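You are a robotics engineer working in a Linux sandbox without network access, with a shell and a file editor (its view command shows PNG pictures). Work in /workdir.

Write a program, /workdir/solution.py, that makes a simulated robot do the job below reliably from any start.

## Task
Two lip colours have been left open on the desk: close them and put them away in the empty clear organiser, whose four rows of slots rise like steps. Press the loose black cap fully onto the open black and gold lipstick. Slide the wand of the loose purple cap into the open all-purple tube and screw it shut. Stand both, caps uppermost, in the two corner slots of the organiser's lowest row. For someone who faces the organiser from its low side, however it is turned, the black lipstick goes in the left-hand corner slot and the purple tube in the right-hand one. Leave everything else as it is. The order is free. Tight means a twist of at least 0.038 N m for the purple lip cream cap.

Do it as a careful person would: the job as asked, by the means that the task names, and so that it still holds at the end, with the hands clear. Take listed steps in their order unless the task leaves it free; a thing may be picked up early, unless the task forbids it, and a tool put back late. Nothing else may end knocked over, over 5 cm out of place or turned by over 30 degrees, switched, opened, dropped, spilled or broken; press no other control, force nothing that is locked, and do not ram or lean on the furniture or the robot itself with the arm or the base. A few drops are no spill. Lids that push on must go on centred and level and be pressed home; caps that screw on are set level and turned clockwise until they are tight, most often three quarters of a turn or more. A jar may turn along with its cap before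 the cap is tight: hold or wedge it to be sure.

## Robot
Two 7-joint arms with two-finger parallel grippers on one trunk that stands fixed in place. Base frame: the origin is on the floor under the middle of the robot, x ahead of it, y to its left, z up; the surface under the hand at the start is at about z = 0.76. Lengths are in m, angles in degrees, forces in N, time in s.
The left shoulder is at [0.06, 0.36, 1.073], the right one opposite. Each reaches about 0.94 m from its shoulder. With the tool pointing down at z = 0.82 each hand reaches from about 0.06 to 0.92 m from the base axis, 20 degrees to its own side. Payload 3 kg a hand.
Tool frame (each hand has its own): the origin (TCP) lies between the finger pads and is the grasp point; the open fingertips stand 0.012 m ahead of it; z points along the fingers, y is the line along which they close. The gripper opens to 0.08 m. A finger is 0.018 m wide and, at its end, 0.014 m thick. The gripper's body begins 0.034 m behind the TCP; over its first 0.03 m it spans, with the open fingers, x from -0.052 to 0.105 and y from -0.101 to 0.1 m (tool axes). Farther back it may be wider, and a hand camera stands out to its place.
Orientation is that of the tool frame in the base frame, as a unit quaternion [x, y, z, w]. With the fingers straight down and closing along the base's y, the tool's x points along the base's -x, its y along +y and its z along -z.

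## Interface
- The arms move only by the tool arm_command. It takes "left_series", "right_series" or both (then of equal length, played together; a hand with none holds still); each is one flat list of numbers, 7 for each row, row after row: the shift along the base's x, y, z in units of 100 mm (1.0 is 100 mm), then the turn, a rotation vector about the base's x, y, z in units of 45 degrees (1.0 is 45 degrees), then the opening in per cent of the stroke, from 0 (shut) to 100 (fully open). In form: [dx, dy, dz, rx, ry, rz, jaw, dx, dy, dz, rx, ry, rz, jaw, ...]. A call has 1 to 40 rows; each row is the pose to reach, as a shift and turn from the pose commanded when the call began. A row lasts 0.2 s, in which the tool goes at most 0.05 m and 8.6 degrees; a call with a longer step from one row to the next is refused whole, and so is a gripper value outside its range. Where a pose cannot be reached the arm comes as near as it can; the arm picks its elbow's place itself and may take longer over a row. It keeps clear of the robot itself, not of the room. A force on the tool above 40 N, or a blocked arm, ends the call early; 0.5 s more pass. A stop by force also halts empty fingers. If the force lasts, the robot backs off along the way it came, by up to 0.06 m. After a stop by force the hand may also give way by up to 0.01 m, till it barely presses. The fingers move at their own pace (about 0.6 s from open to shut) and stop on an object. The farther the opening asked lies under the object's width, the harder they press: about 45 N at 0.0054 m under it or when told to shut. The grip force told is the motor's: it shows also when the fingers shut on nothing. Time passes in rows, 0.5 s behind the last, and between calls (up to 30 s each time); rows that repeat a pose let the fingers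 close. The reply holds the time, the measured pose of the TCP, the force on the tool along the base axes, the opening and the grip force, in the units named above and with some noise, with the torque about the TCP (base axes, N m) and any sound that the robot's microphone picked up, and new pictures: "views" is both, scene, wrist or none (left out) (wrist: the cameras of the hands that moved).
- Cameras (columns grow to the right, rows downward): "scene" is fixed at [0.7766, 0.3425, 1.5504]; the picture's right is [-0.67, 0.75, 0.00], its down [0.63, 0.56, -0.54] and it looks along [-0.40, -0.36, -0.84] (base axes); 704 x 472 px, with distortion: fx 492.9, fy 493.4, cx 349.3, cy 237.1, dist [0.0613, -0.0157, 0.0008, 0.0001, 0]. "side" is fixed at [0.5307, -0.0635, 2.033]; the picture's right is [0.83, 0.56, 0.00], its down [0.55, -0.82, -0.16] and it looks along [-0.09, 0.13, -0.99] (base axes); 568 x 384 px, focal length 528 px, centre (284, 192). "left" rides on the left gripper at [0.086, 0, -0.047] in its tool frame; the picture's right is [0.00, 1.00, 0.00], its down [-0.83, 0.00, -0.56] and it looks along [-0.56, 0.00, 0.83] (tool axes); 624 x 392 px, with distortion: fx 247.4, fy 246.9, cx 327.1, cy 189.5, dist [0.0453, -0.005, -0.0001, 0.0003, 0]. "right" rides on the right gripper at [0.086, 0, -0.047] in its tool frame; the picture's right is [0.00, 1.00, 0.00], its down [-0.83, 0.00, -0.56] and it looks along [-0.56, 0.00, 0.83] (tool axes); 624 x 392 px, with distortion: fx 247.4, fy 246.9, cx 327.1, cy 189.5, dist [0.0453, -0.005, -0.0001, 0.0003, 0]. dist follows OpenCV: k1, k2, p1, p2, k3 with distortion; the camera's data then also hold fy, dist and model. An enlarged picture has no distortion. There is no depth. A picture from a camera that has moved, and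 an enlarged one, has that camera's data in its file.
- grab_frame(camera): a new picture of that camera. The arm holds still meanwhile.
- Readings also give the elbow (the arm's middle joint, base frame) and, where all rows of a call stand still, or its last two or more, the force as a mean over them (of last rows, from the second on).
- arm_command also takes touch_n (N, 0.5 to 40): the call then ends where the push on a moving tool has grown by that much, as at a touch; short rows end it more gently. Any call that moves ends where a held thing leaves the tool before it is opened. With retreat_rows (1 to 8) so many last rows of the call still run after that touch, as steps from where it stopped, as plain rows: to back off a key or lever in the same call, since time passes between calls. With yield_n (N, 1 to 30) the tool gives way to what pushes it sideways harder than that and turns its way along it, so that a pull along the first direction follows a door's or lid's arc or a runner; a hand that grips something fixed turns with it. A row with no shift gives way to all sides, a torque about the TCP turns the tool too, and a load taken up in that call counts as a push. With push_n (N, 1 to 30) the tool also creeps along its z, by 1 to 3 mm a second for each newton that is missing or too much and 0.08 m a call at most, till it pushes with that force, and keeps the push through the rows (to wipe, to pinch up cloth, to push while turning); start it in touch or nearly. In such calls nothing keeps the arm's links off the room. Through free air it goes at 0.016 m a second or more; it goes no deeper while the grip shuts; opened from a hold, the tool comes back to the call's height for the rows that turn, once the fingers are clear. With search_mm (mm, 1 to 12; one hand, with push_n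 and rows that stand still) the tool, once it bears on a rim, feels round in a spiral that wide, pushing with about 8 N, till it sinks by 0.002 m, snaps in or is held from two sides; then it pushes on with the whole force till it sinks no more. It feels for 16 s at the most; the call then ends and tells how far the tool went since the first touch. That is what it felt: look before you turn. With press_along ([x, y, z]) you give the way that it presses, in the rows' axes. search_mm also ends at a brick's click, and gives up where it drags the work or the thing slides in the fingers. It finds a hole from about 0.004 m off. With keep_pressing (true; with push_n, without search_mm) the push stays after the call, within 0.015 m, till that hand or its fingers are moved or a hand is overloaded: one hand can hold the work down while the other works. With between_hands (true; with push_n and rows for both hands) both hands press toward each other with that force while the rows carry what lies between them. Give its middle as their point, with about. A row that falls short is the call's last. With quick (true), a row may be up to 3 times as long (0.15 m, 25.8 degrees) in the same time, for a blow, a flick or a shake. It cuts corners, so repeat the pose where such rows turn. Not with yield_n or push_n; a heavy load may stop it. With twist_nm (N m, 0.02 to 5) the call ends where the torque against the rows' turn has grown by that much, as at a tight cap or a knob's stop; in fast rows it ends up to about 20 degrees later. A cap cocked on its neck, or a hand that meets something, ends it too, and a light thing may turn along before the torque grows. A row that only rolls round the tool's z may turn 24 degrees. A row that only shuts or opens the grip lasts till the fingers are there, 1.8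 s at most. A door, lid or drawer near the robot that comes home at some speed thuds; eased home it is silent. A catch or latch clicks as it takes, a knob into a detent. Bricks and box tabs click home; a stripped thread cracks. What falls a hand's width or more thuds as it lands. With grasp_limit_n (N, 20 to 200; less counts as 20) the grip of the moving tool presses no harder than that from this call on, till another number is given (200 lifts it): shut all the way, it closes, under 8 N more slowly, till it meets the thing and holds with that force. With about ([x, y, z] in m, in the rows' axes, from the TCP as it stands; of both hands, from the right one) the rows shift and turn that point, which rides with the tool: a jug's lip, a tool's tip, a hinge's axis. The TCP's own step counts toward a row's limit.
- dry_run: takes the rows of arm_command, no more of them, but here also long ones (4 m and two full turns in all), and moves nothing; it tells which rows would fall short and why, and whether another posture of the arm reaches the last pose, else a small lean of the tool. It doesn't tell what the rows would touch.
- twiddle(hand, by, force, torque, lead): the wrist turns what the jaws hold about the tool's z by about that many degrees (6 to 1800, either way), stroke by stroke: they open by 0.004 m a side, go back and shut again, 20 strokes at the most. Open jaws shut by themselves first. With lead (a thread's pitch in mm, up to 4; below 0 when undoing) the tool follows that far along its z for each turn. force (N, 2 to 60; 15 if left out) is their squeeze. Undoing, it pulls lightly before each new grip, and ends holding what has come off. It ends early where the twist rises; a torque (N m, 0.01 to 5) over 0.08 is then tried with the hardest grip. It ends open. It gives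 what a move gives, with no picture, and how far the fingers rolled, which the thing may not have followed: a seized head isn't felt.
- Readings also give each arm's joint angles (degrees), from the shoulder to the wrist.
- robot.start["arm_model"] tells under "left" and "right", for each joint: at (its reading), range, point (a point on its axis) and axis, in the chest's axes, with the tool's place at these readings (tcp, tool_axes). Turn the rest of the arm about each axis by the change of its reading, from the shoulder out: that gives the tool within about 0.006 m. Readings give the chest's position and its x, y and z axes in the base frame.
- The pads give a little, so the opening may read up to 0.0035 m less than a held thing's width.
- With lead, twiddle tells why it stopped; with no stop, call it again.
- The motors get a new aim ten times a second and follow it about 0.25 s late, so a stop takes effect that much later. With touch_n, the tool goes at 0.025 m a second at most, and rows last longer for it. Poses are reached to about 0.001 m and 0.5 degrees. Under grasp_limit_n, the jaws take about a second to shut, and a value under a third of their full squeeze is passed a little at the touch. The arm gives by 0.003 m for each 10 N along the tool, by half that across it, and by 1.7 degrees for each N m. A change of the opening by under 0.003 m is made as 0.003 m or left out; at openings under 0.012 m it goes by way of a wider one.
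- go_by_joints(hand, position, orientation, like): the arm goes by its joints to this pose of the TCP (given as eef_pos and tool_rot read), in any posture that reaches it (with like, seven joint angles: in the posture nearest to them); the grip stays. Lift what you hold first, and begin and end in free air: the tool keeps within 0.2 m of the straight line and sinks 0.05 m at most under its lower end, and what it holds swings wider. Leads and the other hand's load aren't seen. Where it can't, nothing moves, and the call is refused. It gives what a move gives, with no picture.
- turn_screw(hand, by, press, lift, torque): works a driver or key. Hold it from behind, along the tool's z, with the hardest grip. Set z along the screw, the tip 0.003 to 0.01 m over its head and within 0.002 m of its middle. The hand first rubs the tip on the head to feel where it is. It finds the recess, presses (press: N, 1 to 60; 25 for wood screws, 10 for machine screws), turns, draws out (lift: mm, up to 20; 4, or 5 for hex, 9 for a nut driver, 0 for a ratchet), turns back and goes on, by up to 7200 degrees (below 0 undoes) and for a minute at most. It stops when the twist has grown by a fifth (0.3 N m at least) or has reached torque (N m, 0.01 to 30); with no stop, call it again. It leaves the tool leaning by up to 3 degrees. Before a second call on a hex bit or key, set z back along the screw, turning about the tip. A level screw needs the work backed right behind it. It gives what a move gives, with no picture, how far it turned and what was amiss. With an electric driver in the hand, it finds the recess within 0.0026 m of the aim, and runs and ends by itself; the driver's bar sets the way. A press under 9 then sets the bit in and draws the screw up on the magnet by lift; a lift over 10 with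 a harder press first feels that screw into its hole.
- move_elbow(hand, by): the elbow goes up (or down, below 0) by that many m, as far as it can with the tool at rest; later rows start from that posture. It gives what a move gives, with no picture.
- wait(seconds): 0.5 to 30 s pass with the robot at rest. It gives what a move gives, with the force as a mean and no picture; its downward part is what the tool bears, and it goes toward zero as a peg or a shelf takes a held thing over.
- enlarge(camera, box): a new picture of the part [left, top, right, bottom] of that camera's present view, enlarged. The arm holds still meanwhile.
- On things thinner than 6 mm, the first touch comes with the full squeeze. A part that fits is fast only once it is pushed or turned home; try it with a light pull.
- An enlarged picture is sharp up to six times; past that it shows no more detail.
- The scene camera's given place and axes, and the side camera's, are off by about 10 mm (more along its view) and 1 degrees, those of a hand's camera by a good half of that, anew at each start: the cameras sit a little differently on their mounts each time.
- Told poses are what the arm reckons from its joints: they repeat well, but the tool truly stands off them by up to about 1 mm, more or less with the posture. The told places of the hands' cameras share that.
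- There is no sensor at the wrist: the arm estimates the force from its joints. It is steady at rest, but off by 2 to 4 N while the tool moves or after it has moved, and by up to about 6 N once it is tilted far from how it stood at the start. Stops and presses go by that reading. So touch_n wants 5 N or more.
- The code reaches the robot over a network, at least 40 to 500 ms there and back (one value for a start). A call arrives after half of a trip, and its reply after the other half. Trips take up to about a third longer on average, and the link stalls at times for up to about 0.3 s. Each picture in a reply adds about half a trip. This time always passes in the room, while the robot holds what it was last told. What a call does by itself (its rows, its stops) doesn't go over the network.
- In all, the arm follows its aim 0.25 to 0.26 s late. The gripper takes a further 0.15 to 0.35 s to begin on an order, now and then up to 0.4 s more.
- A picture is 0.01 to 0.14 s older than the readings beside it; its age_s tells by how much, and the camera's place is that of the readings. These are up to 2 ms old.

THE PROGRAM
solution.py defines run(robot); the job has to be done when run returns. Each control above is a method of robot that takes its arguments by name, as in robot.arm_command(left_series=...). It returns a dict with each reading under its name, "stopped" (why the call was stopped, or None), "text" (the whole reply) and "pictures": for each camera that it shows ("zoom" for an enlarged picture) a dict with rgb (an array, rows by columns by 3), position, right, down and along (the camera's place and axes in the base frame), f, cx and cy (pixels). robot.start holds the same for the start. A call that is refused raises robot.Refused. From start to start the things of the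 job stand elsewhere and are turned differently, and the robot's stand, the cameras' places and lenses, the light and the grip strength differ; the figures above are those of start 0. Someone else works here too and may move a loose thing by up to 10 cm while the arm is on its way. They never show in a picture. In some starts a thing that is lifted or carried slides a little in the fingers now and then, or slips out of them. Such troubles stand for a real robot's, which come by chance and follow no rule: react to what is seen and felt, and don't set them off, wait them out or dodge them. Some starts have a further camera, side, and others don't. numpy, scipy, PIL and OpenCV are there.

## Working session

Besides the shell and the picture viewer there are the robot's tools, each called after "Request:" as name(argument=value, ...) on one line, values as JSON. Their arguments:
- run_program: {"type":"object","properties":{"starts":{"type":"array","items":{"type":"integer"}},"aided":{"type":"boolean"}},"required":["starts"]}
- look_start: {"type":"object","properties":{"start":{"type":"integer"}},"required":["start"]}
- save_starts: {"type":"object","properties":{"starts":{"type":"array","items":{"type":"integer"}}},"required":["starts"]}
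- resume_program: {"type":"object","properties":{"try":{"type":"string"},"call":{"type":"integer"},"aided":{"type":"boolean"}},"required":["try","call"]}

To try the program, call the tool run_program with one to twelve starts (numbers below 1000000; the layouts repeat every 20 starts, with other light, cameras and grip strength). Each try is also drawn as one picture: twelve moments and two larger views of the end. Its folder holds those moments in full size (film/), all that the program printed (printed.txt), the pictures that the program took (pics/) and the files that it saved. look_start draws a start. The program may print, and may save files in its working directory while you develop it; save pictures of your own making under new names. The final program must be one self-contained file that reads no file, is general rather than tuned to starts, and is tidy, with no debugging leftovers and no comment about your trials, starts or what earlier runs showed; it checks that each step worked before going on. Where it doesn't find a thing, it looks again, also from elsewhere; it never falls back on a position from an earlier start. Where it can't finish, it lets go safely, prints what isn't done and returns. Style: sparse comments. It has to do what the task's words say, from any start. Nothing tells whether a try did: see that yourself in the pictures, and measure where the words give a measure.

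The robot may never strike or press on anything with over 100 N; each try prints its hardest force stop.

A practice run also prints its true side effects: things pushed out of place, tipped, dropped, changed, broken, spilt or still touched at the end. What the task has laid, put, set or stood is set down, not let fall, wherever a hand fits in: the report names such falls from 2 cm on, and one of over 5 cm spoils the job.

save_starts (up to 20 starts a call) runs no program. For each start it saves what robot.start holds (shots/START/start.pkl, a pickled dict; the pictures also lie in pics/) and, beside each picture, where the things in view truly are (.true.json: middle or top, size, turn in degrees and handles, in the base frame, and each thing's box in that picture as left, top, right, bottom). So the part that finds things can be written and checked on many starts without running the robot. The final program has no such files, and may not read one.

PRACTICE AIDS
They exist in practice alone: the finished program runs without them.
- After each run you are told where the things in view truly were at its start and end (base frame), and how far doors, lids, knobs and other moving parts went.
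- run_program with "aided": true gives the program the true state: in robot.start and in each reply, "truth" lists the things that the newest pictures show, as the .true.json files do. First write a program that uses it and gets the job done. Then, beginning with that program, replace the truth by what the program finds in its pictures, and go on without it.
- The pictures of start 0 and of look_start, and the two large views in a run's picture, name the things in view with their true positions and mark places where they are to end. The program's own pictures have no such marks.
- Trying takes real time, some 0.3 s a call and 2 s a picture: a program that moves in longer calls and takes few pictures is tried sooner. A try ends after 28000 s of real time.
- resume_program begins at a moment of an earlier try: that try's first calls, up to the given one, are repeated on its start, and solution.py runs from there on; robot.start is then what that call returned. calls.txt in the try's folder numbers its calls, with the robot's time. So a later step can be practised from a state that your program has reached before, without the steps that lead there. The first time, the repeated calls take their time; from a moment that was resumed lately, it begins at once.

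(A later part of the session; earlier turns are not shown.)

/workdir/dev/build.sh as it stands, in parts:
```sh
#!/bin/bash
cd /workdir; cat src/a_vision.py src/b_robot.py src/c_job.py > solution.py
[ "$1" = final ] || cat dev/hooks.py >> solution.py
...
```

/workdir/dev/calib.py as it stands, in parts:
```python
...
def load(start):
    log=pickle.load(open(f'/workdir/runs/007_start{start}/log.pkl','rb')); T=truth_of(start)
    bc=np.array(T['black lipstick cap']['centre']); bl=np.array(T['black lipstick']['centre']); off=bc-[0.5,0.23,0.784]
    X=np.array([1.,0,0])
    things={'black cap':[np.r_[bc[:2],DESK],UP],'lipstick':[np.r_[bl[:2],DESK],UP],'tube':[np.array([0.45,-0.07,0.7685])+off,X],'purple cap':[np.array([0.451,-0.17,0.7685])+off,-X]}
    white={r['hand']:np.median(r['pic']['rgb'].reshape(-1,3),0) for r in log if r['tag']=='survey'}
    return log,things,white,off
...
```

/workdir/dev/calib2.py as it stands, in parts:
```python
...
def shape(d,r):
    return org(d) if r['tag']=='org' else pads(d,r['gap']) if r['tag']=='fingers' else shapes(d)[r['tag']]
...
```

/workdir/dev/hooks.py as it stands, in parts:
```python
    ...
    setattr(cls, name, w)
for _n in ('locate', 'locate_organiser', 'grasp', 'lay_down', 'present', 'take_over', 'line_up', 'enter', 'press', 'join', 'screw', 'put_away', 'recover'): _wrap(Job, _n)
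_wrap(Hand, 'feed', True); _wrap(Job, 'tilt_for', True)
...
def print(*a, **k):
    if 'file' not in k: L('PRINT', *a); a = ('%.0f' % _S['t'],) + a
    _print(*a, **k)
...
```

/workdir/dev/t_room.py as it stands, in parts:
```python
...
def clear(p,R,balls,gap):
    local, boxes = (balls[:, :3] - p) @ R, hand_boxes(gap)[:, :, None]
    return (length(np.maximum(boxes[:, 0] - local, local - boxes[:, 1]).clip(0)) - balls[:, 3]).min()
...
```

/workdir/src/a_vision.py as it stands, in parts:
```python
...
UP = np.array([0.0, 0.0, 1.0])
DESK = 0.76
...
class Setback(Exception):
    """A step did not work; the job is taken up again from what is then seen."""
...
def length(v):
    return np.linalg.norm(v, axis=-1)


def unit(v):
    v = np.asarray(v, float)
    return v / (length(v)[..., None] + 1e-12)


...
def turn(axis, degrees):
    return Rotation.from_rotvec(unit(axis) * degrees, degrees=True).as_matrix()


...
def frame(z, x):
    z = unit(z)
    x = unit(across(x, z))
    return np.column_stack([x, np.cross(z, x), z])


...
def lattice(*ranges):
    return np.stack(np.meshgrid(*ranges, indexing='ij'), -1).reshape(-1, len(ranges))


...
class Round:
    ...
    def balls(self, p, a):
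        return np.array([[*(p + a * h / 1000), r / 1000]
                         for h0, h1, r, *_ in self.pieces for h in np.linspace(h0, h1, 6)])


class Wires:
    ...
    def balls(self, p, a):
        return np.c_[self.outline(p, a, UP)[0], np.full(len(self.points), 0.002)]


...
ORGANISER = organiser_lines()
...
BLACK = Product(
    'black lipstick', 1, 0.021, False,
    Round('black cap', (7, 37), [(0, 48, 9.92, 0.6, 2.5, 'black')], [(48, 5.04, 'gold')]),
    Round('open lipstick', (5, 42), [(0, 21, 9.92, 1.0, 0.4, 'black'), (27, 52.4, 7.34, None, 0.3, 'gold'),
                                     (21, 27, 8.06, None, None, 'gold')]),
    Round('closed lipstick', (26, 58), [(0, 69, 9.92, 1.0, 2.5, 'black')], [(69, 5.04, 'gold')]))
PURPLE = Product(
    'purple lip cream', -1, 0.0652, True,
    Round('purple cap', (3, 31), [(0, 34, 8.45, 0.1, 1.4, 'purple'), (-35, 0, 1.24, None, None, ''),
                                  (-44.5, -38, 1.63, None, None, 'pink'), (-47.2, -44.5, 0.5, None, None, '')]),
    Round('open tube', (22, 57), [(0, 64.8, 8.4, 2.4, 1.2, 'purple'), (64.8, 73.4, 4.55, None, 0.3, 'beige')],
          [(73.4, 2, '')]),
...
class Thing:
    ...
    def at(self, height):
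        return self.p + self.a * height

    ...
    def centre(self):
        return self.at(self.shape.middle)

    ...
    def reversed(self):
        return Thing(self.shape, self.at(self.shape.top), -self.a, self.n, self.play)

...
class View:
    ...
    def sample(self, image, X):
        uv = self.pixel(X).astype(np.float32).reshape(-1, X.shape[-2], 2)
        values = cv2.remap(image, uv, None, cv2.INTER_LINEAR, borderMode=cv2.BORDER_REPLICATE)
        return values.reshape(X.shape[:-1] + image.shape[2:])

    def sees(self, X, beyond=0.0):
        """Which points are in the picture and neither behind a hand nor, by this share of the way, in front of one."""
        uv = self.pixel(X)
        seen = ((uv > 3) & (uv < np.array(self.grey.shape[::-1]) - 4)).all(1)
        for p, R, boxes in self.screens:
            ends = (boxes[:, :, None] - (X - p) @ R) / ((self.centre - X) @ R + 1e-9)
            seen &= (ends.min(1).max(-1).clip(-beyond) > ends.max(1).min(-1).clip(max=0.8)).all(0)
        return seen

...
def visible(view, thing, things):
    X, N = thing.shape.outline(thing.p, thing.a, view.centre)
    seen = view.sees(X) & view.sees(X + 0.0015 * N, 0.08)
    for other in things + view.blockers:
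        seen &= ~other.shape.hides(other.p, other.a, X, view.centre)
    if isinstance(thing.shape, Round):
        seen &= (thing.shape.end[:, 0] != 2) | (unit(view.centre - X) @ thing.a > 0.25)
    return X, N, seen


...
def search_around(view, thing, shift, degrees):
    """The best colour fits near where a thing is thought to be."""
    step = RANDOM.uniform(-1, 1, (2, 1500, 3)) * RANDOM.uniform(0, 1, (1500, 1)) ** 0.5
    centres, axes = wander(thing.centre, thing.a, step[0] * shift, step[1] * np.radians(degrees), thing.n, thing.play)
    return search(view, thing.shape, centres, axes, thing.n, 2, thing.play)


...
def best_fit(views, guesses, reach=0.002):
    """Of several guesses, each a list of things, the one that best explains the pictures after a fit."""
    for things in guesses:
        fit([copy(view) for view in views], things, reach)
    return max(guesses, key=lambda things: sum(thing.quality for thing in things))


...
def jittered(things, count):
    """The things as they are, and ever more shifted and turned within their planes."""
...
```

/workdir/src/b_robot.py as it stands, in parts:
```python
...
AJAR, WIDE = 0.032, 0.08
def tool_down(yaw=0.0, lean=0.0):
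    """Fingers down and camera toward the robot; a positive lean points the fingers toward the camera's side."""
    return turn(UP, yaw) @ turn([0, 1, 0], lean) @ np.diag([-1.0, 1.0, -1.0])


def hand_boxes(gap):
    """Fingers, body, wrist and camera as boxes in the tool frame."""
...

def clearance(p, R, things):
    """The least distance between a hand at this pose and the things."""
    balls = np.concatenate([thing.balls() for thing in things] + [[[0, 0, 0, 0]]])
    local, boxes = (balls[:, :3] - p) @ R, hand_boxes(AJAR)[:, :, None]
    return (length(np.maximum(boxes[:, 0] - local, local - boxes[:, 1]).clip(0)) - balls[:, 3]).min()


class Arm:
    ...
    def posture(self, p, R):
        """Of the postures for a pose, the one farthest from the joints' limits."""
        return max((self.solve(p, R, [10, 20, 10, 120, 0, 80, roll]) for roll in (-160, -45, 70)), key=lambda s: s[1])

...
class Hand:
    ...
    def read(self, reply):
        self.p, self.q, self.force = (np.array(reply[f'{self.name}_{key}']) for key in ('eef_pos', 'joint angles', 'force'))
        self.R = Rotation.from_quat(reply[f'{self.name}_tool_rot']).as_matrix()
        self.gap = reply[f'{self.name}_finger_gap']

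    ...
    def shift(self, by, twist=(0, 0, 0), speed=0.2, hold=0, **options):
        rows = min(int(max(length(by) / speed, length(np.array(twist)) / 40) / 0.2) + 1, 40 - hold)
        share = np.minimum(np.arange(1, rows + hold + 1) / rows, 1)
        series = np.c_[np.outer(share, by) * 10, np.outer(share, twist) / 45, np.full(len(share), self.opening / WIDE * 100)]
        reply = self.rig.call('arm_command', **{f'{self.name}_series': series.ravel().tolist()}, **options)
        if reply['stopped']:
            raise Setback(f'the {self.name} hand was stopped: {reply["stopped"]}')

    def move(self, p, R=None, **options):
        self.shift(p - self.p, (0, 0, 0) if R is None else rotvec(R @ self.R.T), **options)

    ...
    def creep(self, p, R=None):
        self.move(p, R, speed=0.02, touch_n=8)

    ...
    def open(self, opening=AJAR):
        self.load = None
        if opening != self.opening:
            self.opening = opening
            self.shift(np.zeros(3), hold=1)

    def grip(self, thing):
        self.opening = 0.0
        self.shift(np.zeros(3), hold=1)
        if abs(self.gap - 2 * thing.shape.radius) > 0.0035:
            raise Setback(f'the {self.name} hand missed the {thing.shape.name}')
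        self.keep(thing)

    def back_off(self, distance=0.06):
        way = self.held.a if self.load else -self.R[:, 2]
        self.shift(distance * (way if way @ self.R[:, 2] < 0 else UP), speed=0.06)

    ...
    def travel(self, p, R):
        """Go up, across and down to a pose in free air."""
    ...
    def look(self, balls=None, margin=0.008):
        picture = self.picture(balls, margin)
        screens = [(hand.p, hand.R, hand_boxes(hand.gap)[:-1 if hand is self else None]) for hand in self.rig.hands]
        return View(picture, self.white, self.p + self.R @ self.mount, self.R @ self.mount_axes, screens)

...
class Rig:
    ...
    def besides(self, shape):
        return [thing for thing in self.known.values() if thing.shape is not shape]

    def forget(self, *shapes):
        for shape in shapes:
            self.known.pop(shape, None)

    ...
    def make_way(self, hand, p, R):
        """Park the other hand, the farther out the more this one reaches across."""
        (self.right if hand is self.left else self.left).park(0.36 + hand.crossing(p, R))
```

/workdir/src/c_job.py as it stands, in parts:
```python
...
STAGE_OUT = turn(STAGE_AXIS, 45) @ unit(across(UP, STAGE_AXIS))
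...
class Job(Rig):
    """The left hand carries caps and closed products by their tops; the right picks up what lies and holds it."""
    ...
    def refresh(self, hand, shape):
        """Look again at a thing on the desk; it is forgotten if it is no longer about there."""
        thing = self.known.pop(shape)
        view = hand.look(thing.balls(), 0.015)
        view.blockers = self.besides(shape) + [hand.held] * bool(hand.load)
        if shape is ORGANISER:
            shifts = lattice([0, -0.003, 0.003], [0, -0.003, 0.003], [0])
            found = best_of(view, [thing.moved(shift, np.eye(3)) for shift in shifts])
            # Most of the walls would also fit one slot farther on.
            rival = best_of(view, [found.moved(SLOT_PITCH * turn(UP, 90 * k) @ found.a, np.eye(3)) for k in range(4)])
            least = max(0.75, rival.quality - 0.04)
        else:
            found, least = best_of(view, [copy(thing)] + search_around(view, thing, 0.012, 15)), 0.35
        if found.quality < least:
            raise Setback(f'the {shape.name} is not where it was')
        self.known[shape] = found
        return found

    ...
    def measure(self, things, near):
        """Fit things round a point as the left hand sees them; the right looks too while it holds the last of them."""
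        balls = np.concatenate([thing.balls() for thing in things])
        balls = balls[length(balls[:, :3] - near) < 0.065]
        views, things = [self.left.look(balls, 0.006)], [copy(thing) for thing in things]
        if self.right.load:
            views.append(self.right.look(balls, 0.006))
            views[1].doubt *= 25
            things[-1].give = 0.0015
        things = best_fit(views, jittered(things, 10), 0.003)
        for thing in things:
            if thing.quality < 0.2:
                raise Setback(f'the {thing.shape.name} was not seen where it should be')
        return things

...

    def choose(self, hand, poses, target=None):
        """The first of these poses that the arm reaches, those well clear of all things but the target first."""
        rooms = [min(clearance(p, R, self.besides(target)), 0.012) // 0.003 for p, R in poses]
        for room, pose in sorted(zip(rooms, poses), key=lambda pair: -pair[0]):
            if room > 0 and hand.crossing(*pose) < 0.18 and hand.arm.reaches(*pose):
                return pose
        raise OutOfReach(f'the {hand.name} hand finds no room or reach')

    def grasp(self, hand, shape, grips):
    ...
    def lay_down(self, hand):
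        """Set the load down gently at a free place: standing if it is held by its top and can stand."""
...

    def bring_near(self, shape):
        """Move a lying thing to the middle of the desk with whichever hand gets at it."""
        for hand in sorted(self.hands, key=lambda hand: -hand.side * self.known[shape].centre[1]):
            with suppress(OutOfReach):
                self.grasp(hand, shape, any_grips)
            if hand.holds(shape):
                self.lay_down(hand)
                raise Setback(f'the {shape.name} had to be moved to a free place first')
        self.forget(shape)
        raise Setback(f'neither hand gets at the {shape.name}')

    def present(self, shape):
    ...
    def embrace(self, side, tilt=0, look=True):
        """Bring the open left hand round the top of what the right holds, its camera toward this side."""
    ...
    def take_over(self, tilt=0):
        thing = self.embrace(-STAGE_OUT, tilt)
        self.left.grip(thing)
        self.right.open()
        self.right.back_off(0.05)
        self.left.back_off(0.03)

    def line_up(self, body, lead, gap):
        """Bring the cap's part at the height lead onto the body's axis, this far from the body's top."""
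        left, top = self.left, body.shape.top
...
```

```bash
cd /workdir; cp -r src src_v2; python3 - <<'E'
import re
p='src/a_vision.py'; s=open(p).read()
s=s.replace("@ thing.a > 0.25)","@ thing.a > 0.35)")
s=s.replace('''    def sees(self, X, beyond=0.0):''','''    def shows(self, colour, point):
        return self.sample(self.maps[colour], point + lattice(*[(-0.002, 0, 0.002)] * 3)).mean() > 0.2

    def sees(self, X, beyond=0.0):''')
open(p,'w').write(s)

p='src/b_robot.py'; s=open(p).read()
s=s.replace('''def clearance(p, R, things):''','''def clearance(p, R, gap, things):''').replace("hand_boxes(AJAR)[:, :, None]","hand_boxes(gap)[:, :, None]")
open(p,'w').write(s)

p='src/c_job.py'; s=open(p).read()
s=s.replace('''        views, things = [self.left.look(balls, 0.006)], [copy(thing) for thing in things]
        if self.right.load:
            views.append(self.right.look(balls, 0.006))
            views[1].doubt *= 25
            things[-1].give = 0.0015
        things = best_fit(views, jittered(things, 10), 0.003)
''','''        views, guesses = [self.left.look(balls, 0.006)], jittered(things, 10)
        if len(things) == 1:
            guesses += [[found] for found in search_around(views[0], things[0], 0.012, 20)]
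        if self.right.load:
            views.append(self.right.look(balls, 0.006))
            views[1].doubt *= 25
            for guess in guesses:
                guess[-1].give = 0.0015
        things = best_fit(views, guesses, 0.003)
''')
s=s.replace('''    def choose(self, hand, poses, target=None):''','''    def choose(self, hand, poses, target=None, gap=AJAR):''').replace("clearance(p, R, self.besides(target))","clearance(p, R, gap, self.besides(target))")
s=s.replace('''    def bring_near(self, shape):
        """Move a lying thing to the middle of the desk with whichever hand gets at it."""
        for hand in sorted(self.hands, key=lambda hand: -hand.side * self.known[shape].centre[1]):
''','''    def push_clear(self, hand, thing):
        """With shut fingers, push a thing that lies along the organiser toward the nearer corner."""
        organiser = self.known[ORGANISER]
        axes = [axis * np.sign(axis @ (thing.centre - organiser.p)) for axis in (organiser.a, np.cross(UP, organiser.a))]
        out, way = sorted(axes, key=lambda axis: abs(axis @ thing.a))
        behind = min(thing.at(thing.shape.low), thing.at(thing.shape.top), key=way.dot) - 0.025 * way
        poses = [(np.r_[(behind + aside * out)[:2], DESK + 0.016], frame(-UP, out)) for aside in (0.004, 0.01)]
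        p, R = self.choose(hand, poses, gap=0.0)
        self.make_way(hand, p, R)
        hand.open(0.0)
        hand.travel(p + UP * 0.04, R)
        hand.creep(p, R)
        hand.creep(p + 0.09 * way, R)
        hand.back_off()

    def bring_near(self, shape):
        """Move a lying thing to the middle of the desk with whichever hand gets at it."""
        hands = sorted(self.hands, key=lambda hand: -hand.side * self.known[shape].centre[1])
        for hand in hands:
''')
s=s.replace('''        self.forget(shape)
        raise Setback(f'neither hand gets at the {shape.name}')
''','''        thing = self.known.pop(shape)
        if length(thing.centre - self.known[ORGANISER].p) < 0.16:
            self.push_clear(min(hands, key=lambda hand: hand.load is not None), thing)
        raise Setback(f'neither hand got round the {shape.name}')
''')
s=s.replace('''        thing = self.embrace(-STAGE_OUT, tilt)
        self.left.grip(thing)
''','''        thing = self.embrace(-STAGE_OUT, tilt)
        if thing.shape is BLACK.cap and not self.left.look(thing.balls()).shows('gold', thing.at(thing.shape.top)):
            self.left.back_off()
            self.right.load = self.right.load.reversed()
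            self.lay_down(self.right)
            raise Setback('the black cap was held the wrong way round')
        self.left.grip(thing)
''')
open(p,'w').write(s)
E
cat > dev/faults4.py <<'E'


# ======== injected faults (dev only): a part laid along the organiser's front wall; the black cap believed reversed
_G = {}
def _rng(self): return _G.setdefault('rng', np.random.default_rng(int(abs(self.robot.start['left_eef_pos'][0]) * 1e4) + 7))
def _shift_to_wall(self, shape):
    rng = _rng(self); right = self.right; org = self.known[ORGANISER]
    self.grasp(right, shape, any_grips); load = right.load
    side = np.cross(UP, org.a); a = turn(UP, rng.uniform(-15, 15)) @ side * rng.choice([-1, 1])
    c = org.at(-0.05 - 0.075) + side * rng.uniform(-0.05, 0.05) + UP * (shape.radius + 0.002)
    R = min((frame(-UP, s * a) for s in (1, -1)), key=lambda R: -self.right.arm.posture(c, R)[1]); p = c - R @ load.at(shape.middle)
    self.make_way(right, p, R); right.travel(p + UP * 0.03, R); right.move(p, R, speed=0.04); right.open(); right.back_off()
    right.open(0.0); R = frame(-UP, -org.a); p = c - org.a * 0.035; p[2] = DESK + 0.016
    right.travel(p, R); d = rng.uniform(0.06, 0.076); right.shift(org.a * d, speed=0.02); right.shift(-org.a * 0.02); right.back_off()
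    print('INJECT to wall', shape.name, round(d, 3)); self.forget(shape); raise Setback('injected')
_present0 = Job.present
def _fpresent(self, shape):
    if 'which' not in _G: _G['which'] = [PURPLE.cap, PURPLE.body, BLACK.cap][_rng(self).integers(3)]
    if shape is BLACK.cap and 'rev' not in _G and _G['which'] is not BLACK.cap:
        _G['rev'] = 1; self.known[shape] = self.known[shape].reversed(); print('INJECT reversed')
    if shape is _G['which'] and 'wall' not in _G:
        _G['wall'] = 1; _shift_to_wall(self, shape)
    return _present0(self, shape)
Job.present = _fpresent
_grasp0 = Job.grasp
def _fgrasp(self, hand, shape, grips):
    if 'knock' not in _G:
        _G['knock'] = 1; rng = _rng(self); left = self.left; s = BLACK.cap
        t = self.known[s]; d = unit([rng.uniform(-0.3, 0.3), -1, 0]); R = tool_down(0); p = t.at(0.054) - 0.04 * d
        self.make_way(left, p, R); left.open(0.0); left.travel(p, R); left.shift(0.06 * d, speed=0.06); left.back_off()
        print('INJECT knock', s.name)
        self.forget(BLACK.cap); raise Setback('injected')
    return _grasp0(self, hand, shape, grips)
Job.grasp = _fgrasp
E
sed -i "s/'put_away', 'recover')/'put_away', 'recover', 'push_clear')/" dev/hooks.py
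dev/build.sh dev dev/faults4.py
```

```text
 1465  8652 71132 solution.py
```

Request:
run_program(starts=[0,3,4,10,12,13], aided=true)

```text
start 0: the program ran to its end; ended at 335 s after 273 calls; force stops 0; side effects: none; picture: runs/027_start0/film.png
truly, at the start (base frame, m): black lipstick middle [0.602, 0.287, 0.773], turned 72.0 degrees; front row first slot top [0.653, 0.092, 0.763], turned -90.0 degrees; purple lip cream middle [0.487, -0.07, 0.768], turned -90.0 degrees; front row sixth slot top [0.652, -0.033, 0.763], turned -90.0 degrees; black lipstick sleeve middle [0.602, 0.287, 0.8], turned to -0.0 degrees (shut 0.0, open 360.0); black lipstick cap middle [0.5, 0.23, 0.784], turned -90.0 degrees; black lipstick bullet middle [0.602, 0.287, 0.799], slid to -0.0 (shut 0.0, open 0.011); purple lip cream cap middle [0.457, -0.17, 0.768], turned -90.0 degrees; highlighter middle [0.7, 0.276, 0.767], turned 87.0 degrees; highlighter middle [0.706, 0.25, 0.767], turned 82.0 degrees; highlighter middle [0.695, 0.302, 0.767], turned 92.0 degrees; pink-cap lip gloss cap middle [0.734, -0.29, 0.767], turned 86.0 degrees; short pink black-cap lip gloss cap middle [0.747, -0.273, 0.768], turned 83.0 degrees; crusted white lip tint cap middle [0.761, -0.234, 0.766], turned 82.0 degrees; crusted cream lip oil cap middle [0.759, -0.215, 0.768], turned 81.0 degrees; frosted-cap lip tint cap middle [0.753, -0.308, 0.769], turned 86.0 degrees
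truly, at the end (base frame, m): black lipstick middle [0.653, 0.094, 0.776], turned 72.0 degrees; front row first slot top [0.653, 0.092, 0.763], turned -90.0 degrees; purple lip cream middle [0.487, -0.07, 0.768], turned -90.0 degrees; front row sixth slot top [0.653, -0.033, 0.763], turned -90.0 degrees; sponge middle [0.62, 0.42, 0.773]; flower-cap lip gloss cap middle [0.7, -0.377, 0.767], turned 15.0 degrees; pale pink lemon-print lip gloss cap middle [0.691, -0.436, 0.769], turned 76.0 degrees; pink-cap lip gloss cap middle [0.734, -0.29, 0.767], turned 86.0 degrees; highlighter middle [0.695, 0.302, 0.767], turned 92.0 degrees; flower-cap lip gloss middle [0.706, -0.399, 0.767], turned 15.0 degrees; coral and pink lip tint middle [0.72, -0.385, 0.768], turned -161.0 degrees; frosted-cap lip tint cap middle [0.753, -0.308, 0.769], turned 86.0 degrees; highlighter middle [0.7, 0.276, 0.767], turned 87.0 degrees; pale pink lemon-print lip gloss middle [0.711, -0.441, 0.769], turned 76.0 degrees; short pink black-cap lip gloss cap middle [0.747, -0.273, 0.768], turned 83.0 degrees; coral and pink lip tint cap middle [0.726, -0.402, 0.768], turned -161.0 degrees
truly, parts that move: black lipstick sleeve turns from 0 (shut) to 360 (open) degrees: -0 at the start, -0 to -0 on the way, -0 at the end; black lipstick bullet slides from 0 (shut) to 11 (open) mm: -0 at the start, -0 to -0 on the way, -0 at the end; white earphone case lid turns from 0 (shut) to 115 (open) degrees: -0 at the start, -0 to -0 on the way, -0 at the end
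40 INJECT knock black cap
40 black lipstick: injected
48 INJECT reversed
86 black lipstick: the black cap had to be moved to a free place first
151 black lipstick: the black cap was held the wrong way round
304 INJECT to wall purple cap 0.071
304 purple lip cream: injected
312 purple lip cream: the left hand finds no room or reach
312 purple lip cream: the left hand finds no room or reach
312 purple lip cream: the left hand finds no room or reach
312 purple lip cream: the left hand finds no room or reach
325 purple lip cream: the left hand finds no room or reach
325 purple lip cream: the left hand finds no room or reach
325 purple lip cream: the left hand finds no room or reach
325 purple lip cream: the left hand finds no room or reach
335 Not done: purple lip cream

start 3: the program ran to its end; ended at 632 s after 472 calls; force stops 0; side effects: none; picture: runs/027_start3/film.png
truly, at the start (base frame, m): black lipstick middle [0.664, 0.184, 0.773], turned 133.0 degrees; front row first slot top [0.703, 0.093, 0.763], turned -90.0 degrees; purple lip cream middle [0.537, -0.07, 0.768], turned -90.0 degrees; front row sixth slot top [0.703, -0.032, 0.763], turned -90.0 degrees; purple lip cream cap middle [0.507, -0.17, 0.768], turned -90.0 degrees; black lipstick cap middle [0.55, 0.23, 0.784], turned -90.0 degrees; black lipstick sleeve middle [0.664, 0.184, 0.8], turned to -0.0 degrees (shut 0.0, open 360.0); black lipstick bullet middle [0.664, 0.184, 0.799], slid to -0.0 (shut 0.0, open 0.011); sponge middle [0.67, 0.42, 0.773]; highlighter middle [0.744, 0.302, 0.767], turned 92.0 degrees; highlighter middle [0.75, 0.276, 0.767], turned 87.0 degrees; highlighter middle [0.756, 0.25, 0.767], turned 82.0 degrees; pink-cap lip gloss cap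 middle [0.784, -0.29, 0.767], turned 86.0 degrees; flower-cap lip gloss cap middle [0.75, -0.377, 0.767], turned 16.0 degrees; frosted-cap lip tint cap middle [0.803, -0.308, 0.769], turned 86.0 degrees; short pink black-cap lip gloss cap middle [0.798, -0.272, 0.768], turned 83.0 degrees
truly, at the end (base frame, m): black lipstick middle [0.702, 0.092, 0.776], turned 163.0 degrees; front row first slot top [0.703, 0.092, 0.763], turned -90.0 degrees; purple lip cream middle [0.703, -0.033, 0.8], turned -97.0 degrees; front row sixth slot top [0.703, -0.033, 0.763], turned -90.0 degrees; sponge middle [0.67, 0.42, 0.773]; pale pink lemon-print lip gloss cap middle [0.741, -0.436, 0.769], turned 76.0 degrees; highlighter middle [0.744, 0.302, 0.767], turned 92.0 degrees; highlighter middle [0.75, 0.276, 0.767], turned 87.0 degrees; flower-cap lip gloss cap middle [0.75, -0.377, 0.767], turned 16.0 degrees; flower-cap lip gloss middle [0.756, -0.398, 0.767], turned 16.0 degrees; highlighter middle [0.756, 0.25, 0.767], turned 82.0 degrees; pale pink lemon-print lip gloss middle [0.761, -0.441, 0.769], turned 76.0 degrees; coral and pink lip tint middle [0.77, -0.385, 0.768], turned -161.0 degrees; pink-cap lip gloss cap middle [0.784, -0.29, 0.767], turned 86.0 degrees; silver-cap lip gloss cap middle [0.777, -0.493, 0.768], turned 24.0 degrees; coral and pink lip tint cap middle [0.776, -0.402, 0.768], turned -161.0 degrees
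truly, parts that move: black lipstick sleeve turns from 0 (shut) to 360 (open) degrees: -0 at the start, -0 to -0 on the way, -0 at the end; black lipstick bullet slides from 0 (shut) to 11 (open) mm: -0 at the start, -0 to -0 on the way, -0 at the end; white earphone case lid turns from 0 (shut) to 115 (open) degrees: -0 at the start, -0 to -0 on the way, -0 at the end
40 INJECT knock black cap
40 black lipstick: injected
48 INJECT reversed
86 black lipstick: the black cap had to be moved to a free place first
142 black lipstick: the black cap slipped out of the right hand
337 purple lip cream: the open tube is not where it was
632 Both are closed and stand in their slots.

start 4: the program ran to its end; ended at 880 s after 518 calls; force stops 0; side effects: none; picture: runs/027_start4/film.png
truly, at the start (base frame, m): black lipstick middle [0.593, 0.252, 0.773], turned 131.0 degrees; front row first slot top [0.703, 0.093, 0.763], turned -90.0 degrees; purple lip cream middle [0.537, -0.07, 0.768], turned -90.0 degrees; front row sixth slot top [0.703, -0.032, 0.763], turned -90.0 degrees; purple lip cream cap middle [0.507, -0.17, 0.768], turned -90.0 degrees; black lipstick cap middle [0.55, 0.23, 0.784], turned -90.0 degrees; black lipstick sleeve middle [0.593, 0.252, 0.8], turned to -0.0 degrees (shut 0.0, open 360.0); pink-cap lip gloss cap middle [0.784, -0.29, 0.767], turned 86.0 degrees; black lipstick bullet middle [0.593, 0.252, 0.799], slid to -0.0 (shut 0.0, open 0.011); flower-cap lip gloss cap middle [0.75, -0.377, 0.767], turned 16.0 degrees; frosted-cap lip tint cap middle [0.803, -0.308, 0.769], turned 86.0 degrees; short pink black-cap lip gloss cap middle [0.798, -0.272, 0.768], turned 83.0 degrees; long red black-cap lip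 gloss cap middle [0.815, -0.258, 0.768], turned 83.0 degrees; crusted white lip tint cap middle [0.811, -0.234, 0.766], turned 82.0 degrees; coral and pink lip tint middle [0.77, -0.385, 0.768], turned -161.0 degrees; flower-cap lip gloss middle [0.756, -0.398, 0.767], turned 16.0 degrees
truly, at the end (base frame, m): black lipstick middle [0.711, 0.123, 0.776], turned 114.0 degrees; front row first slot top [0.711, 0.124, 0.763], turned -99.0 degrees; purple lip cream middle [0.691, 0.0, 0.8], turned 52.0 degrees; front row sixth slot top [0.691, 0.0, 0.763], turned -99.0 degrees; sponge middle [0.67, 0.42, 0.773]; highlighter middle [0.744, 0.302, 0.767], turned 92.0 degrees; highlighter middle [0.75, 0.276, 0.767], turned 87.0 degrees; flower-cap lip gloss cap middle [0.75, -0.377, 0.767], turned 16.0 degrees; pale pink lemon-print lip gloss cap middle [0.741, -0.436, 0.769], turned 76.0 degrees; highlighter middle [0.756, 0.25, 0.767], turned 82.0 degrees; pink-cap lip gloss cap middle [0.784, -0.29, 0.767], turned 86.0 degrees; flower-cap lip gloss middle [0.756, -0.398, 0.767], turned 16.0 degrees; black lipstick cap middle [0.711, 0.123, 0.808], turned 129.0 degrees; black lipstick sleeve middle [0.711, 0.123, 0.803], turned to -0.0 degrees (shut 0.0, open 360.0); black lipstick bullet middle [0.711, 0.123, 0.802], slid to -0.0 (shut 0.0, open 0.011); coral and pink lip tint middle [0.77, -0.385, 0.768], turned -161.0 degrees
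truly, parts that move: black lipstick sleeve turns from 0 (shut) to 360 (open) degrees: -0 at the start, -0 to -0 on the way, -0 at the end; black lipstick bullet slides from 0 (shut) to 11 (open) mm: -0 at the start, -0 to -0 on the way, -0 at the end; white earphone case lid turns from 0 (shut) to 115 (open) degrees: -0 at the start, -0 to -0 on the way, -0 at the end
57 INJECT knock black cap
57 black lipstick: injected
67 INJECT reversed
119 black lipstick: the black cap had to be moved to a free place first
203 black lipstick: the black cap was held the wrong way round
403 INJECT to wall purple cap 0.071
403 purple lip cream: injected
445 purple lip cream: neither hand got round the purple cap
514 purple lip cream: the purple cap had to be moved to a free place first
753 purple lip cream: the organiser is not where it was
860 black lipstick: the closed lipstick is not where it was
869 black lipstick: the left hand finds no room or reach
869 black lipstick: the left hand finds no room or reach
869 black lipstick: the left hand finds no room or reach
869 black lipstick: the left hand finds no room or reach
880 Not done: black lipstick

start 10: the program ran to its end; ended at 327 s after 274 calls; force stops 0; side effects: none; picture: runs/027_start10/film.png
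truly, at the start (base frame, m): black lipstick middle [0.559, 0.142, 0.773], turned 27.0 degrees; front row first slot top [0.603, 0.092, 0.763], turned -90.0 degrees; purple lip cream middle [0.437, -0.07, 0.768], turned -90.0 degrees; front row sixth slot top [0.602, -0.033, 0.763], turned -90.0 degrees; highlighter middle [0.645, 0.302, 0.767], turned 92.0 degrees; highlighter middle [0.65, 0.276, 0.767], turned 87.0 degrees; black lipstick cap middle [0.45, 0.23, 0.784], turned -90.0 degrees; highlighter middle [0.656, 0.25, 0.767], turned 82.0 degrees; sponge middle [0.57, 0.42, 0.773]; black lipstick sleeve middle [0.559, 0.142, 0.8], turned to -0.0 degrees (shut 0.0, open 360.0); black lipstick bullet middle [0.559, 0.142, 0.799], slid to -0.0 (shut 0.0, open 0.011); green highlighter cap middle [0.69, 0.303, 0.767], turned 92.0 degrees; pink highlighter cap middle [0.696, 0.273, 0.767], turned 87.0 degrees; yellow highlighter cap middle [0.701, 0.243, 0.767], turned 82.0 degrees; pink-cap lip gloss cap middle [0.684, -0.29, 0.767], turned 86.0 degrees; crusted cream lip oil cap middle [0.709, -0.215, 0.768], turned 81.0 degrees
truly, at the end (base frame, m): black lipstick middle [0.603, 0.093, 0.776], turned 27.0 degrees; front row first slot top [0.603, 0.092, 0.763], turned -90.0 degrees; purple lip cream middle [0.437, -0.07, 0.768], turned -90.0 degrees; front row sixth slot top [0.602, -0.033, 0.763], turned -90.0 degrees; sponge middle [0.57, 0.42, 0.773]; flower-cap lip gloss cap middle [0.65, -0.377, 0.767], turned 15.0 degrees; pink-cap lip gloss cap middle [0.684, -0.29, 0.767], turned 86.0 degrees; pale pink lemon-print lip gloss cap middle [0.641, -0.436, 0.769], turned 76.0 degrees; flower-cap lip gloss middle [0.656, -0.399, 0.767], turned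 15.0 degrees; frosted-cap lip tint cap middle [0.703, -0.308, 0.769], turned 86.0 degrees; coral and pink lip tint middle [0.67, -0.385, 0.768], turned -161.0 degrees; highlighter middle [0.645, 0.302, 0.767], turned 92.0 degrees; short pink black-cap lip gloss cap middle [0.697, -0.273, 0.768], turned 83.0 degrees; pale pink lemon-print lip gloss middle [0.661, -0.441, 0.769], turned 76.0 degrees; highlighter middle [0.65, 0.276, 0.767], turned 87.0 degrees; coral and pink lip tint cap middle [0.676, -0.402, 0.768], turned -161.0 degrees
truly, parts that move: black lipstick sleeve turns from 0 (shut) to 360 (open) degrees: -0 at the start, -0 to -0 on the way, -0 at the end; black lipstick bullet slides from 0 (shut) to 11 (open) mm: -0 at the start, -0 to -0 on the way, -0 at the end; white earphone case lid turns from 0 (shut) to 115 (open) degrees: -0 at the start, -0 to -0 on the way, -0 at the end
42 INJECT knock black cap
42 black lipstick: injected
49 INJECT reversed
87 black lipstick: the black cap had to be moved to a free place first
150 black lipstick: the black cap was held the wrong way round
296 INJECT to wall purple cap 0.073
296 purple lip cream: injected
304 purple lip cream: the left hand finds no room or reach
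304 purple lip cream: the left hand finds no room or reach
304 purple lip cream: the left hand finds no room or reach
304 purple lip cream: the left hand finds no room or reach
316 purple lip cream: the left hand finds no room or reach
316 purple lip cream: the left hand finds no room or reach
316 purple lip cream: the left hand finds no room or reach
316 purple lip cream: the left hand finds no room or reach
326 Not done: purple lip cream

start 12: the program ran to its end; ended at 375 s after 302 calls; force stops 0; side effects: none; picture: runs/027_start12/film.png
truly, at the start (base frame, m): black lipstick middle [0.416, 0.193, 0.773], turned 34.0 degrees; front row first slot top [0.653, 0.142, 0.763], turned -90.0 degrees; purple lip cream middle [0.487, -0.02, 0.768], turned -90.0 degrees; front row sixth slot top [0.653, 0.017, 0.763], turned -90.0 degrees; black lipstick cap middle [0.5, 0.28, 0.784], turned -90.0 degrees; highlighter middle [0.695, 0.352, 0.767], turned 92.0 degrees; highlighter middle [0.7, 0.326, 0.767], turned 87.0 degrees; highlighter middle [0.706, 0.3, 0.767], turned 82.0 degrees; crusted cream lip oil cap middle [0.759, -0.165, 0.768], turned 81.0 degrees; sponge middle [0.62, 0.47, 0.773]; crusted white lip tint cap middle [0.761, -0.184, 0.766], turned 82.0 degrees; purple lip cream cap middle [0.457, -0.12, 0.768], turned -90.0 degrees; pink-cap lip gloss cap middle [0.734, -0.24, 0.767], turned 86.0 degrees; clear lipstick organiser middle [0.69, 0.08, 0.791], turned -90.0 degrees; long red black-cap lip gloss cap middle [0.765, -0.208, 0.768], turned 83.0 degrees; short pink black-cap lip gloss cap middle [0.748, -0.223, 0.768], turned 83.0 degrees
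truly, at the end (base frame, m): black lipstick middle [0.652, 0.143, 0.776], turned 33.0 degrees; front row first slot top [0.653, 0.142, 0.763], turned -90.0 degrees; purple lip cream middle [0.487, -0.02, 0.768], turned -90.0 degrees; front row sixth slot top [0.653, 0.017, 0.763], turned -90.0 degrees; sponge middle [0.62, 0.47, 0.773]; pale pink lemon-print lip gloss cap middle [0.691, -0.386, 0.769], turned 76.0 degrees; flower-cap lip gloss cap middle [0.7, -0.327, 0.767], turned 15.0 degrees; flower-cap lip gloss middle [0.706, -0.349, 0.767], turned 15.0 degrees; highlighter middle [0.695, 0.352, 0.767], turned 92.0 degrees; coral and pink lip tint middle [0.72, -0.335, 0.768], turned -161.0 degrees; pale pink lemon-print lip gloss middle [0.711, -0.391, 0.769], turned 76.0 degrees; pink-cap lip gloss cap middle [0.734, -0.24, 0.767], turned 86.0 degrees; frosted-cap lip tint cap middle [0.753, -0.258, 0.769], turned 86.0 degrees; coral and pink lip tint cap middle [0.726, -0.352, 0.768], turned -161.0 degrees; highlighter middle [0.7, 0.326, 0.767], turned 87.0 degrees; silver-cap lip gloss cap middle [0.727, -0.443, 0.768], turned 24.0 degrees
truly, parts that move: black lipstick sleeve turns from 0 (shut) to 360 (open) degrees: -0 at the start, -0 to -0 on the way, -0 at the end; black lipstick bullet slides from 0 (shut) to 11 (open) mm: -0 at the start, -0 to -0 on the way, -0 at the end; white earphone case lid turns from 0 (shut) to 115 (open) degrees: -0 at the start, -0 to -0 on the way, -0 at the end
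41 INJECT knock black cap
41 black lipstick: injected
49 INJECT reversed
88 black lipstick: the black cap had to be moved to a free place first
154 black lipstick: the black cap was held the wrong way round
199 black lipstick: the black cap had to be moved to a free place first
345 INJECT to wall purple cap 0.075
345 purple lip cream: injected
354 purple lip cream: the left hand finds no room or reach
354 purple lip cream: the left hand finds no room or reach
354 purple lip cream: the left hand finds no room or reach
354 purple lip cream: the left hand finds no room or reach
367 purple lip cream: the left hand finds no room or reach
367 purple lip cream: the left hand finds no room or reach
367 purple lip cream: the left hand finds no room or reach
367 purple lip cream: the left hand finds no room or reach
375 Not done: purple lip cream

start 13: the program ran to its end; ended at 1210 s after 1144 calls; force stops 0; side effects: none; picture: runs/027_start13/film.png
truly, at the start (base frame, m): black lipstick middle [0.412, 0.046, 0.773], turned -135.0 degrees; front row first slot top [0.603, 0.093, 0.763], turned -90.0 degrees; purple lip cream middle [0.437, -0.07, 0.768], turned -90.0 degrees; front row sixth slot top [0.603, -0.032, 0.763], turned -90.0 degrees; pink-cap lip gloss cap middle [0.684, -0.29, 0.767], turned 86.0 degrees; short pink black-cap lip gloss cap middle [0.698, -0.272, 0.768], turned 83.0 degrees; crusted cream lip oil cap middle [0.709, -0.215, 0.768], turned 81.0 degrees; crusted white lip tint cap middle [0.711, -0.234, 0.766], turned 82.0 degrees; long red black-cap lip gloss cap middle [0.715, -0.258, 0.768], turned 83.0 degrees; frosted-cap lip tint cap middle [0.703, -0.308, 0.769], turned 86.0 degrees; purple lip cream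 cap middle [0.407, -0.17, 0.768], turned -90.0 degrees; highlighter middle [0.644, 0.302, 0.767], turned 92.0 degrees; highlighter middle [0.65, 0.276, 0.767], turned 87.0 degrees; highlighter middle [0.656, 0.25, 0.767], turned 82.0 degrees; black lipstick cap middle [0.45, 0.23, 0.784], turned -90.0 degrees; flower-cap lip gloss cap middle [0.65, -0.377, 0.767], turned 16.0 degrees
truly, at the end (base frame, m): black lipstick middle [0.403, 0.038, 0.773], turned -137.0 degrees; front row first slot top [0.603, 0.092, 0.763], turned -90.0 degrees; purple lip cream middle [0.603, -0.034, 0.8], turned 54.0 degrees; front row sixth slot top [0.603, -0.033, 0.763], turned -90.0 degrees; sponge middle [0.57, 0.42, 0.773]; pale pink lemon-print lip gloss cap middle [0.641, -0.436, 0.769], turned 76.0 degrees; highlighter middle [0.644, 0.302, 0.767], turned 92.0 degrees; highlighter middle [0.65, 0.276, 0.767], turned 87.0 degrees; flower-cap lip gloss cap middle [0.65, -0.377, 0.767], turned 16.0 degrees; flower-cap lip gloss middle [0.656, -0.398, 0.767], turned 16.0 degrees; pale pink lemon-print lip gloss middle [0.661, -0.441, 0.769], turned 76.0 degrees; highlighter middle [0.656, 0.25, 0.767], turned 82.0 degrees; coral and pink lip tint middle [0.67, -0.385, 0.768], turned -161.0 degrees; silver-cap lip gloss cap middle [0.677, -0.493, 0.768], turned 24.0 degrees; coral and pink lip tint cap middle [0.676, -0.402, 0.768], turned -161.0 degrees; red-striped lip tint cap middle [0.67, -0.52, 0.769], turned 24.0 degrees
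truly, parts that move: black lipstick sleeve turns from 0 (shut) to 360 (open) degrees: -0 at the start, -0 to 0.3 on the way, 0 at the end; black lipstick bullet slides from 0 (shut) to 11 (open) mm: -0 at the start, -0 to -0 on the way, -0 at the end; white earphone case lid turns from 0 (shut) to 115 (open) degrees: -0 at the start, -0 to -0 on the way, -0 at the end
39 INJECT knock black cap
39 black lipstick: injected
47 INJECT reversed
65 black lipstick: the black cap slipped out of the left hand
92 black lipstick: the black cap slipped out of the right hand
111 black lipstick: the black cap is not where it was
196 black lipstick: the black cap kept meeting the rim of the open lipstick
259 black lipstick: the black cap kept meeting the rim of the open lipstick
319 black lipstick: the black cap kept meeting the rim of the open lipstick
378 black lipstick: the black cap kept meeting the rim of the open lipstick
444 INJECT to wall purple cap 0.07
444 purple lip cream: injected
470 purple lip cream: neither hand got round the purple cap
519 purple lip cream: the purple cap had to be moved to a free place first
578 purple lip cream: the purple cap slipped out of the left hand
582 purple lip cream: the right arm found no way
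584 purple lip cream: the right arm found no way
587 purple lip cream: the right arm found no way
633 purple lip cream: the purple cap had to be moved to a free place first
672 purple lip cream: the purple cap slipped out of the right hand
977 black lipstick: the black cap kept meeting the rim of the open lipstick
1044 black lipstick: the black cap kept meeting the rim of the open lipstick
1107 black lipstick: the black cap kept meeting the rim of the open lipstick
1174 black lipstick: the black cap kept meeting the rim of the open lipstick
1210 Not done: black lipstick
```

```bash
cd /workdir; for s in 0 10 12; do echo "== $s"; grep -A22 "INJECT to wall" runs/027_start$s/dev.log | grep -v "   \. " | cut -c1-200; done; echo; awk '$1>=700' runs/027_start4/dev.log | grep -v "   \. " | cut -c1-200 | head -70
```

```text
== 0
 303.6 c242 PRINT INJECT to wall purple cap 0.071
 303.6 c242 PRINT purple lip cream: injected
 303.6 c242 >> recover
 306.9 c244 >> locate_organiser
 306.9 c244 >> locate purple lip cream
 312.1 c248   truth black lipstick ([0.653, 0.094, 0.776], 72.0, 0)
 312.1 c248   truth front row sixth slot ([0.653, -0.033, 0.763], -90.0, None)
 312.1 c248 look 35 r lookouts
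 312.1 c249 look 36 r scan
 312.1 c249   best purple cap p[609.3 103.4 768.4] a[0.491, -0.871, -0.001] q1.00/0.86 others 0.86 0.48 0.00
 312.1 c249   best purple cap p[609.6 102.8 768.3] a[0.454, -0.889, 0.057] q0.83/0.82 others 0.68 0.53 0.47 0.47 0.48 0.33 0.41 0.36
 312.1 c249 >> present purple cap
 312.1 c249 >> grasp right purple cap 
 312.1 c249 >> grasp left purple cap 
 312.1 c249 >> grasp right purple cap 
 312.1 c249 >> push_clear left 
 312.1 c249 PRINT purple lip cream: the left hand finds no room or reach
 312.1 c249 >> recover
== 10
 295.7 c241 PRINT INJECT to wall purple cap 0.073
 295.7 c241 PRINT purple lip cream: injected
 295.7 c241 >> recover
 299.2 c243 >> locate_organiser
 299.2 c243 >> locate purple lip cream
 304.1 c247   truth black lipstick ([0.603, 0.093, 0.776], 27.0, 0)
 304.1 c247 look 38 r lookouts
 304.1 c248 look 39 r scan
 304.1 c248   best purple cap p[574.   83.9 768.1] a[0.011, -1.0, 0.0] q1.00/0.69 others 0.69 0.26 0.03
 304.1 c248   best purple cap p[574.1  83.3 767.4] a[-0.0, -0.999, 0.049] q0.80/0.66 others 0.53 0.27 0.44 0.43 0.24 0.20
 304.1 c248 >> present purple cap
 304.1 c248 >> grasp right purple cap 
 304.1 c248 >> grasp left purple cap 
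 304.1 c248 >> grasp right purple cap 
 304.1 c248 >> push_clear left 
 304.1 c248 PRINT purple lip cream: the left hand finds no room or reach
 304.1 c248 >> recover
 304.1 c248 >> locate_organiser
== 12
 345.4 c271 PRINT INJECT to wall purple cap 0.075
 345.4 c271 PRINT purple lip cream: injected
 345.4 c271 >> recover
 348.7 c273 >> locate_organiser
 348.7 c273 >> locate purple lip cream
 354.1 c277 look 40 r lookouts
 354.1 c278 look 41 r scan
 354.1 c278   best purple cap p[622.6 130.9 768.3] a[0.006, -1.0, -0.002] q1.00/0.80 others 0.80 0.44 0.02
 354.1 c278   best purple cap p[625.2 104.1 761.7] a[-0.373, 0.064, 0.925] q0.66/0.76 others 0.32 0.21 0.51 0.41
 354.1 c278 >> present purple cap
 354.1 c278 >> grasp right purple cap 
 354.1 c278 >> grasp left purple cap 
 354.1 c278 >> grasp right purple cap 
 354.1 c278 >> push_clear left 
 354.1 c278 PRINT purple lip cream: the left hand finds no room or reach
 354.1 c278 >> recover
 354.1 c278 >> locate_organiser
 354.1 c278 >> locate purple lip cream

 722.1 c420   truth purple lip cream ([0.497, 0.01, 0.95], -25.0, 50)
 722.1 c420   truth purple lip cream cap ([0.505, 0.024, 0.964], -48.0, 50)
 722.1 c420 look 68 l measure
 722.1 c421 look 69 r measure
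 722.1 c421   best purple cap p[507.3  27.8 967.9] a[0.385, 0.664, 0.641] q0.77/0.90 open tube p[482.1 -15.1 926. ] a[0.386, 0.661, 0.643] q0.54/0.88 others 1.07 1.06 1.06 1.10 1.10 1.16 1.17 1.11 1.0
 722.1 c421 << tilt_for 0
 722.1 c421 >> take_over 
 727.1 c423 look 70 l measure
 727.1 c424 look 71 r measure
 727.1 c424   best closed tube p[481.5 -16.6 926.1] a[0.391, 0.656, 0.645] q0.73/0.92 others 0.67 0.67 0.67 0.67 0.67 0.67 0.67 0.67 0.47 0.67 0.67 0.16
 737.3 c429   keep left closed tube p[ 0.  -0.  88.6] a[0.002, 0.0, -1.0] q1.00/0.00
 742.6 c432 >> put_away purple lip cream
 753.3 c437   truth purple lip cream ([0.7, -0.034, 0.847], 52.0, 1)
 753.3 c437   truth purple lip cream cap ([0.7, -0.034, 0.869], 18.0, 1)
 753.3 c437 look 72 l check_load
 753.3 c437   best closed tube p[700.1 -34.8 808.8] a[0.009, 0.011, 1.0] q0.86/0.92 others 0.79 0.78 0.55
 753.3 c437   keep left closed tube p[ 0.4 -0.  88.1] a[-0.001, 0.0, -1.0] q1.00/0.00
 753.3 c438 look 73 l refresh
 753.3 c438   best organiser p[736.2  33.  759.5] a[1.0, -0.008, 0.0] q1.00/0.43 others 0.42 0.41 0.37 0.38 0.43 0.43 0.38 0.36 0.35
 753.3 c438   best organiser p[736.7  58.6 759.5] a[1.0, -0.013, 0.0] q1.00/0.40 others 0.37 0.40 0.30 0.37
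 753.3 c438 PRINT purple lip cream: the organiser is not where it was
 753.3 c438 >> recover
 757.0 c439 >> locate_organiser
 770.1 c445   truth purple lip cream ([0.479, 0.34, 0.9], 53.0, 1)
 770.1 c445   truth purple lip cream cap ([0.479, 0.34, 0.921], 19.0, 1)
 770.1 c445 look 74 r lookouts
 770.1 c446 look 75 r locate_organiser
 770.1 c446   best organiser p[738.2  55.2 759.8] a[0.988, -0.154, -0.0] q1.00/0.96 others 0.84 0.96 0.18 0.21
 770.1 c447 look 76 r locate_organiser
 770.1 c447   best organiser p[738.2  55.3 759.6] a[0.988, -0.154, -0.0] q1.00/0.96 others 0.96 0.21 0.18 0.21
 770.1 c447 >> put_away purple lip cream
 783.1 c452   truth purple lip cream ([0.691, 0.0, 0.846], 53.0, 1)
 783.1 c452   truth purple lip cream cap ([0.691, 0.0, 0.867], 18.0, 1)
 783.1 c452 look 77 l check_load
 783.1 c452   best closed tube p[691.3  -0.9 808.4] a[-0.005, 0.004, 1.0] q0.83/0.98 others 0.82 0.82 0.37
 783.1 c452   keep left closed tube p[ 0.4 -0.  88.1] a[0.001, 0.0, -1.0] q1.00/0.00
 783.1 c453   truth purple lip cream cap ([0.691, 0.0, 0.868], 18.0, 1)
 783.1 c453 look 78 l refresh
 783.1 c453   best organiser p[737.5  55.8 759.7] a[0.988, -0.153, 0.0] q1.00/0.97 others 0.97 0.92 0.97 0.97 0.92 0.77 0.61 0.46 0.48
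 783.1 c453   best organiser p[733.6  31.  759.8] a[0.988, -0.153, 0.0] q1.00/0.82 others 0.35 0.81 0.29 0.82
 800.9 c466 << feed False
 815.6 c478 << feed True
 819.4 c481   truth purple lip cream ([0.691, 0.0, 0.8], 52.0, 0)
 819.4 c481   truth purple lip cream cap ([0.691, 0.0, 0.821], 18.0, 0)
 819.4 c481 look 79 l refresh
 819.4 c481   best closed tube p[696.5  -1.2 762.7] a[-0.068, 0.007, 0.998] q0.97/0.73 others 0.64 0.71
 830.8 c486 look 80 r lookouts
 830.8 c487 look 81 r refresh
 830.8 c487   best closed lipstick p[703.7 115.5 762.6] a[-0.044, -0.019, 0.999] q0.33/0.27 others 0.00 0.09 0.01
 830.8 c488 look 82 r refresh
 830.8 c488   best organiser p[738.3  55.4 759.5] a[0.988, -0.154, 0.0] q1.00/0.96 others 0.96 0.91 0.55 0.93 0.90 0.47 0.96 0.52 0.55
 830.8 c488   best organiser p[734.4  30.7 759.4] a[0.988, -0.154, 0.0] q1.00/0.82 others 0.42 0.80 0.23 0.82
 830.8 c489 look 83 r refresh
 830.8 c489   best closed tube p[697.1  -0.6 762.9] a[-0.073, -0.005, 0.997] q0.89/0.88 others 0.75 0.79
 830.8 c489 >> locate_organiser
 830.8 c489 >> locate black lipstick
 845.3 c495 look 84 l lookouts
 845.3 c496 look 85 l scan
 845.3 c496   best closed lipstick p[354.1 208.  770. ] a[-0.002, -1.0, -0.003] q0.35/0.58 others 0.06 0.08 0.01 0.19 0.21 0.05
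 845.3 c497 look 86 l scan
 845.3 c497   best closed lipstick p[354.1 139.  770.1] a[-0.002, 1.0, -0.005] q0.35/0.59 others 0.09 0.01 0.01 0.20 0.18 0.05
 845.3 c498 look 87 l scan
 845.3 c498   best closed lipstick p[701.2 126.5 760. ] a[0.006, 0.003, 1.0] q0.01/0.59 others 0.00 0.00 0.00 0.00
 845.3 c498   best closed lipstick p[719.7 119.8 752.6] a[-0.506, 0.177, 0.844] q0.70/0.86 others 0.59 0.39 0.44 0.00 0.43
 845.3 c499 look 88 l scan
 845.3 c499   best black cap p[354.1 161.1 769.9] a[0.002, 1.0, 0.001] q0.42/0.46 others 0.07 0.04 0.01 0.19 0.17 0.17
 845.3 c500 look 89 l scan
 845.3 c500   best black cap p[354.  160.  769.9] a[0.002, 1.0, 0.001] q0.36/0.54 others 0.07 0.02 0.02 0.19 0.19 0.14
 845.3 c501 look 90 l scan
 845.3 c501   best black cap p[704.3 125.5 760. ] a[-0.002, -0.001, 1.0] q0.03/0.56 others 0.02 0.01 0.01 0.00
```

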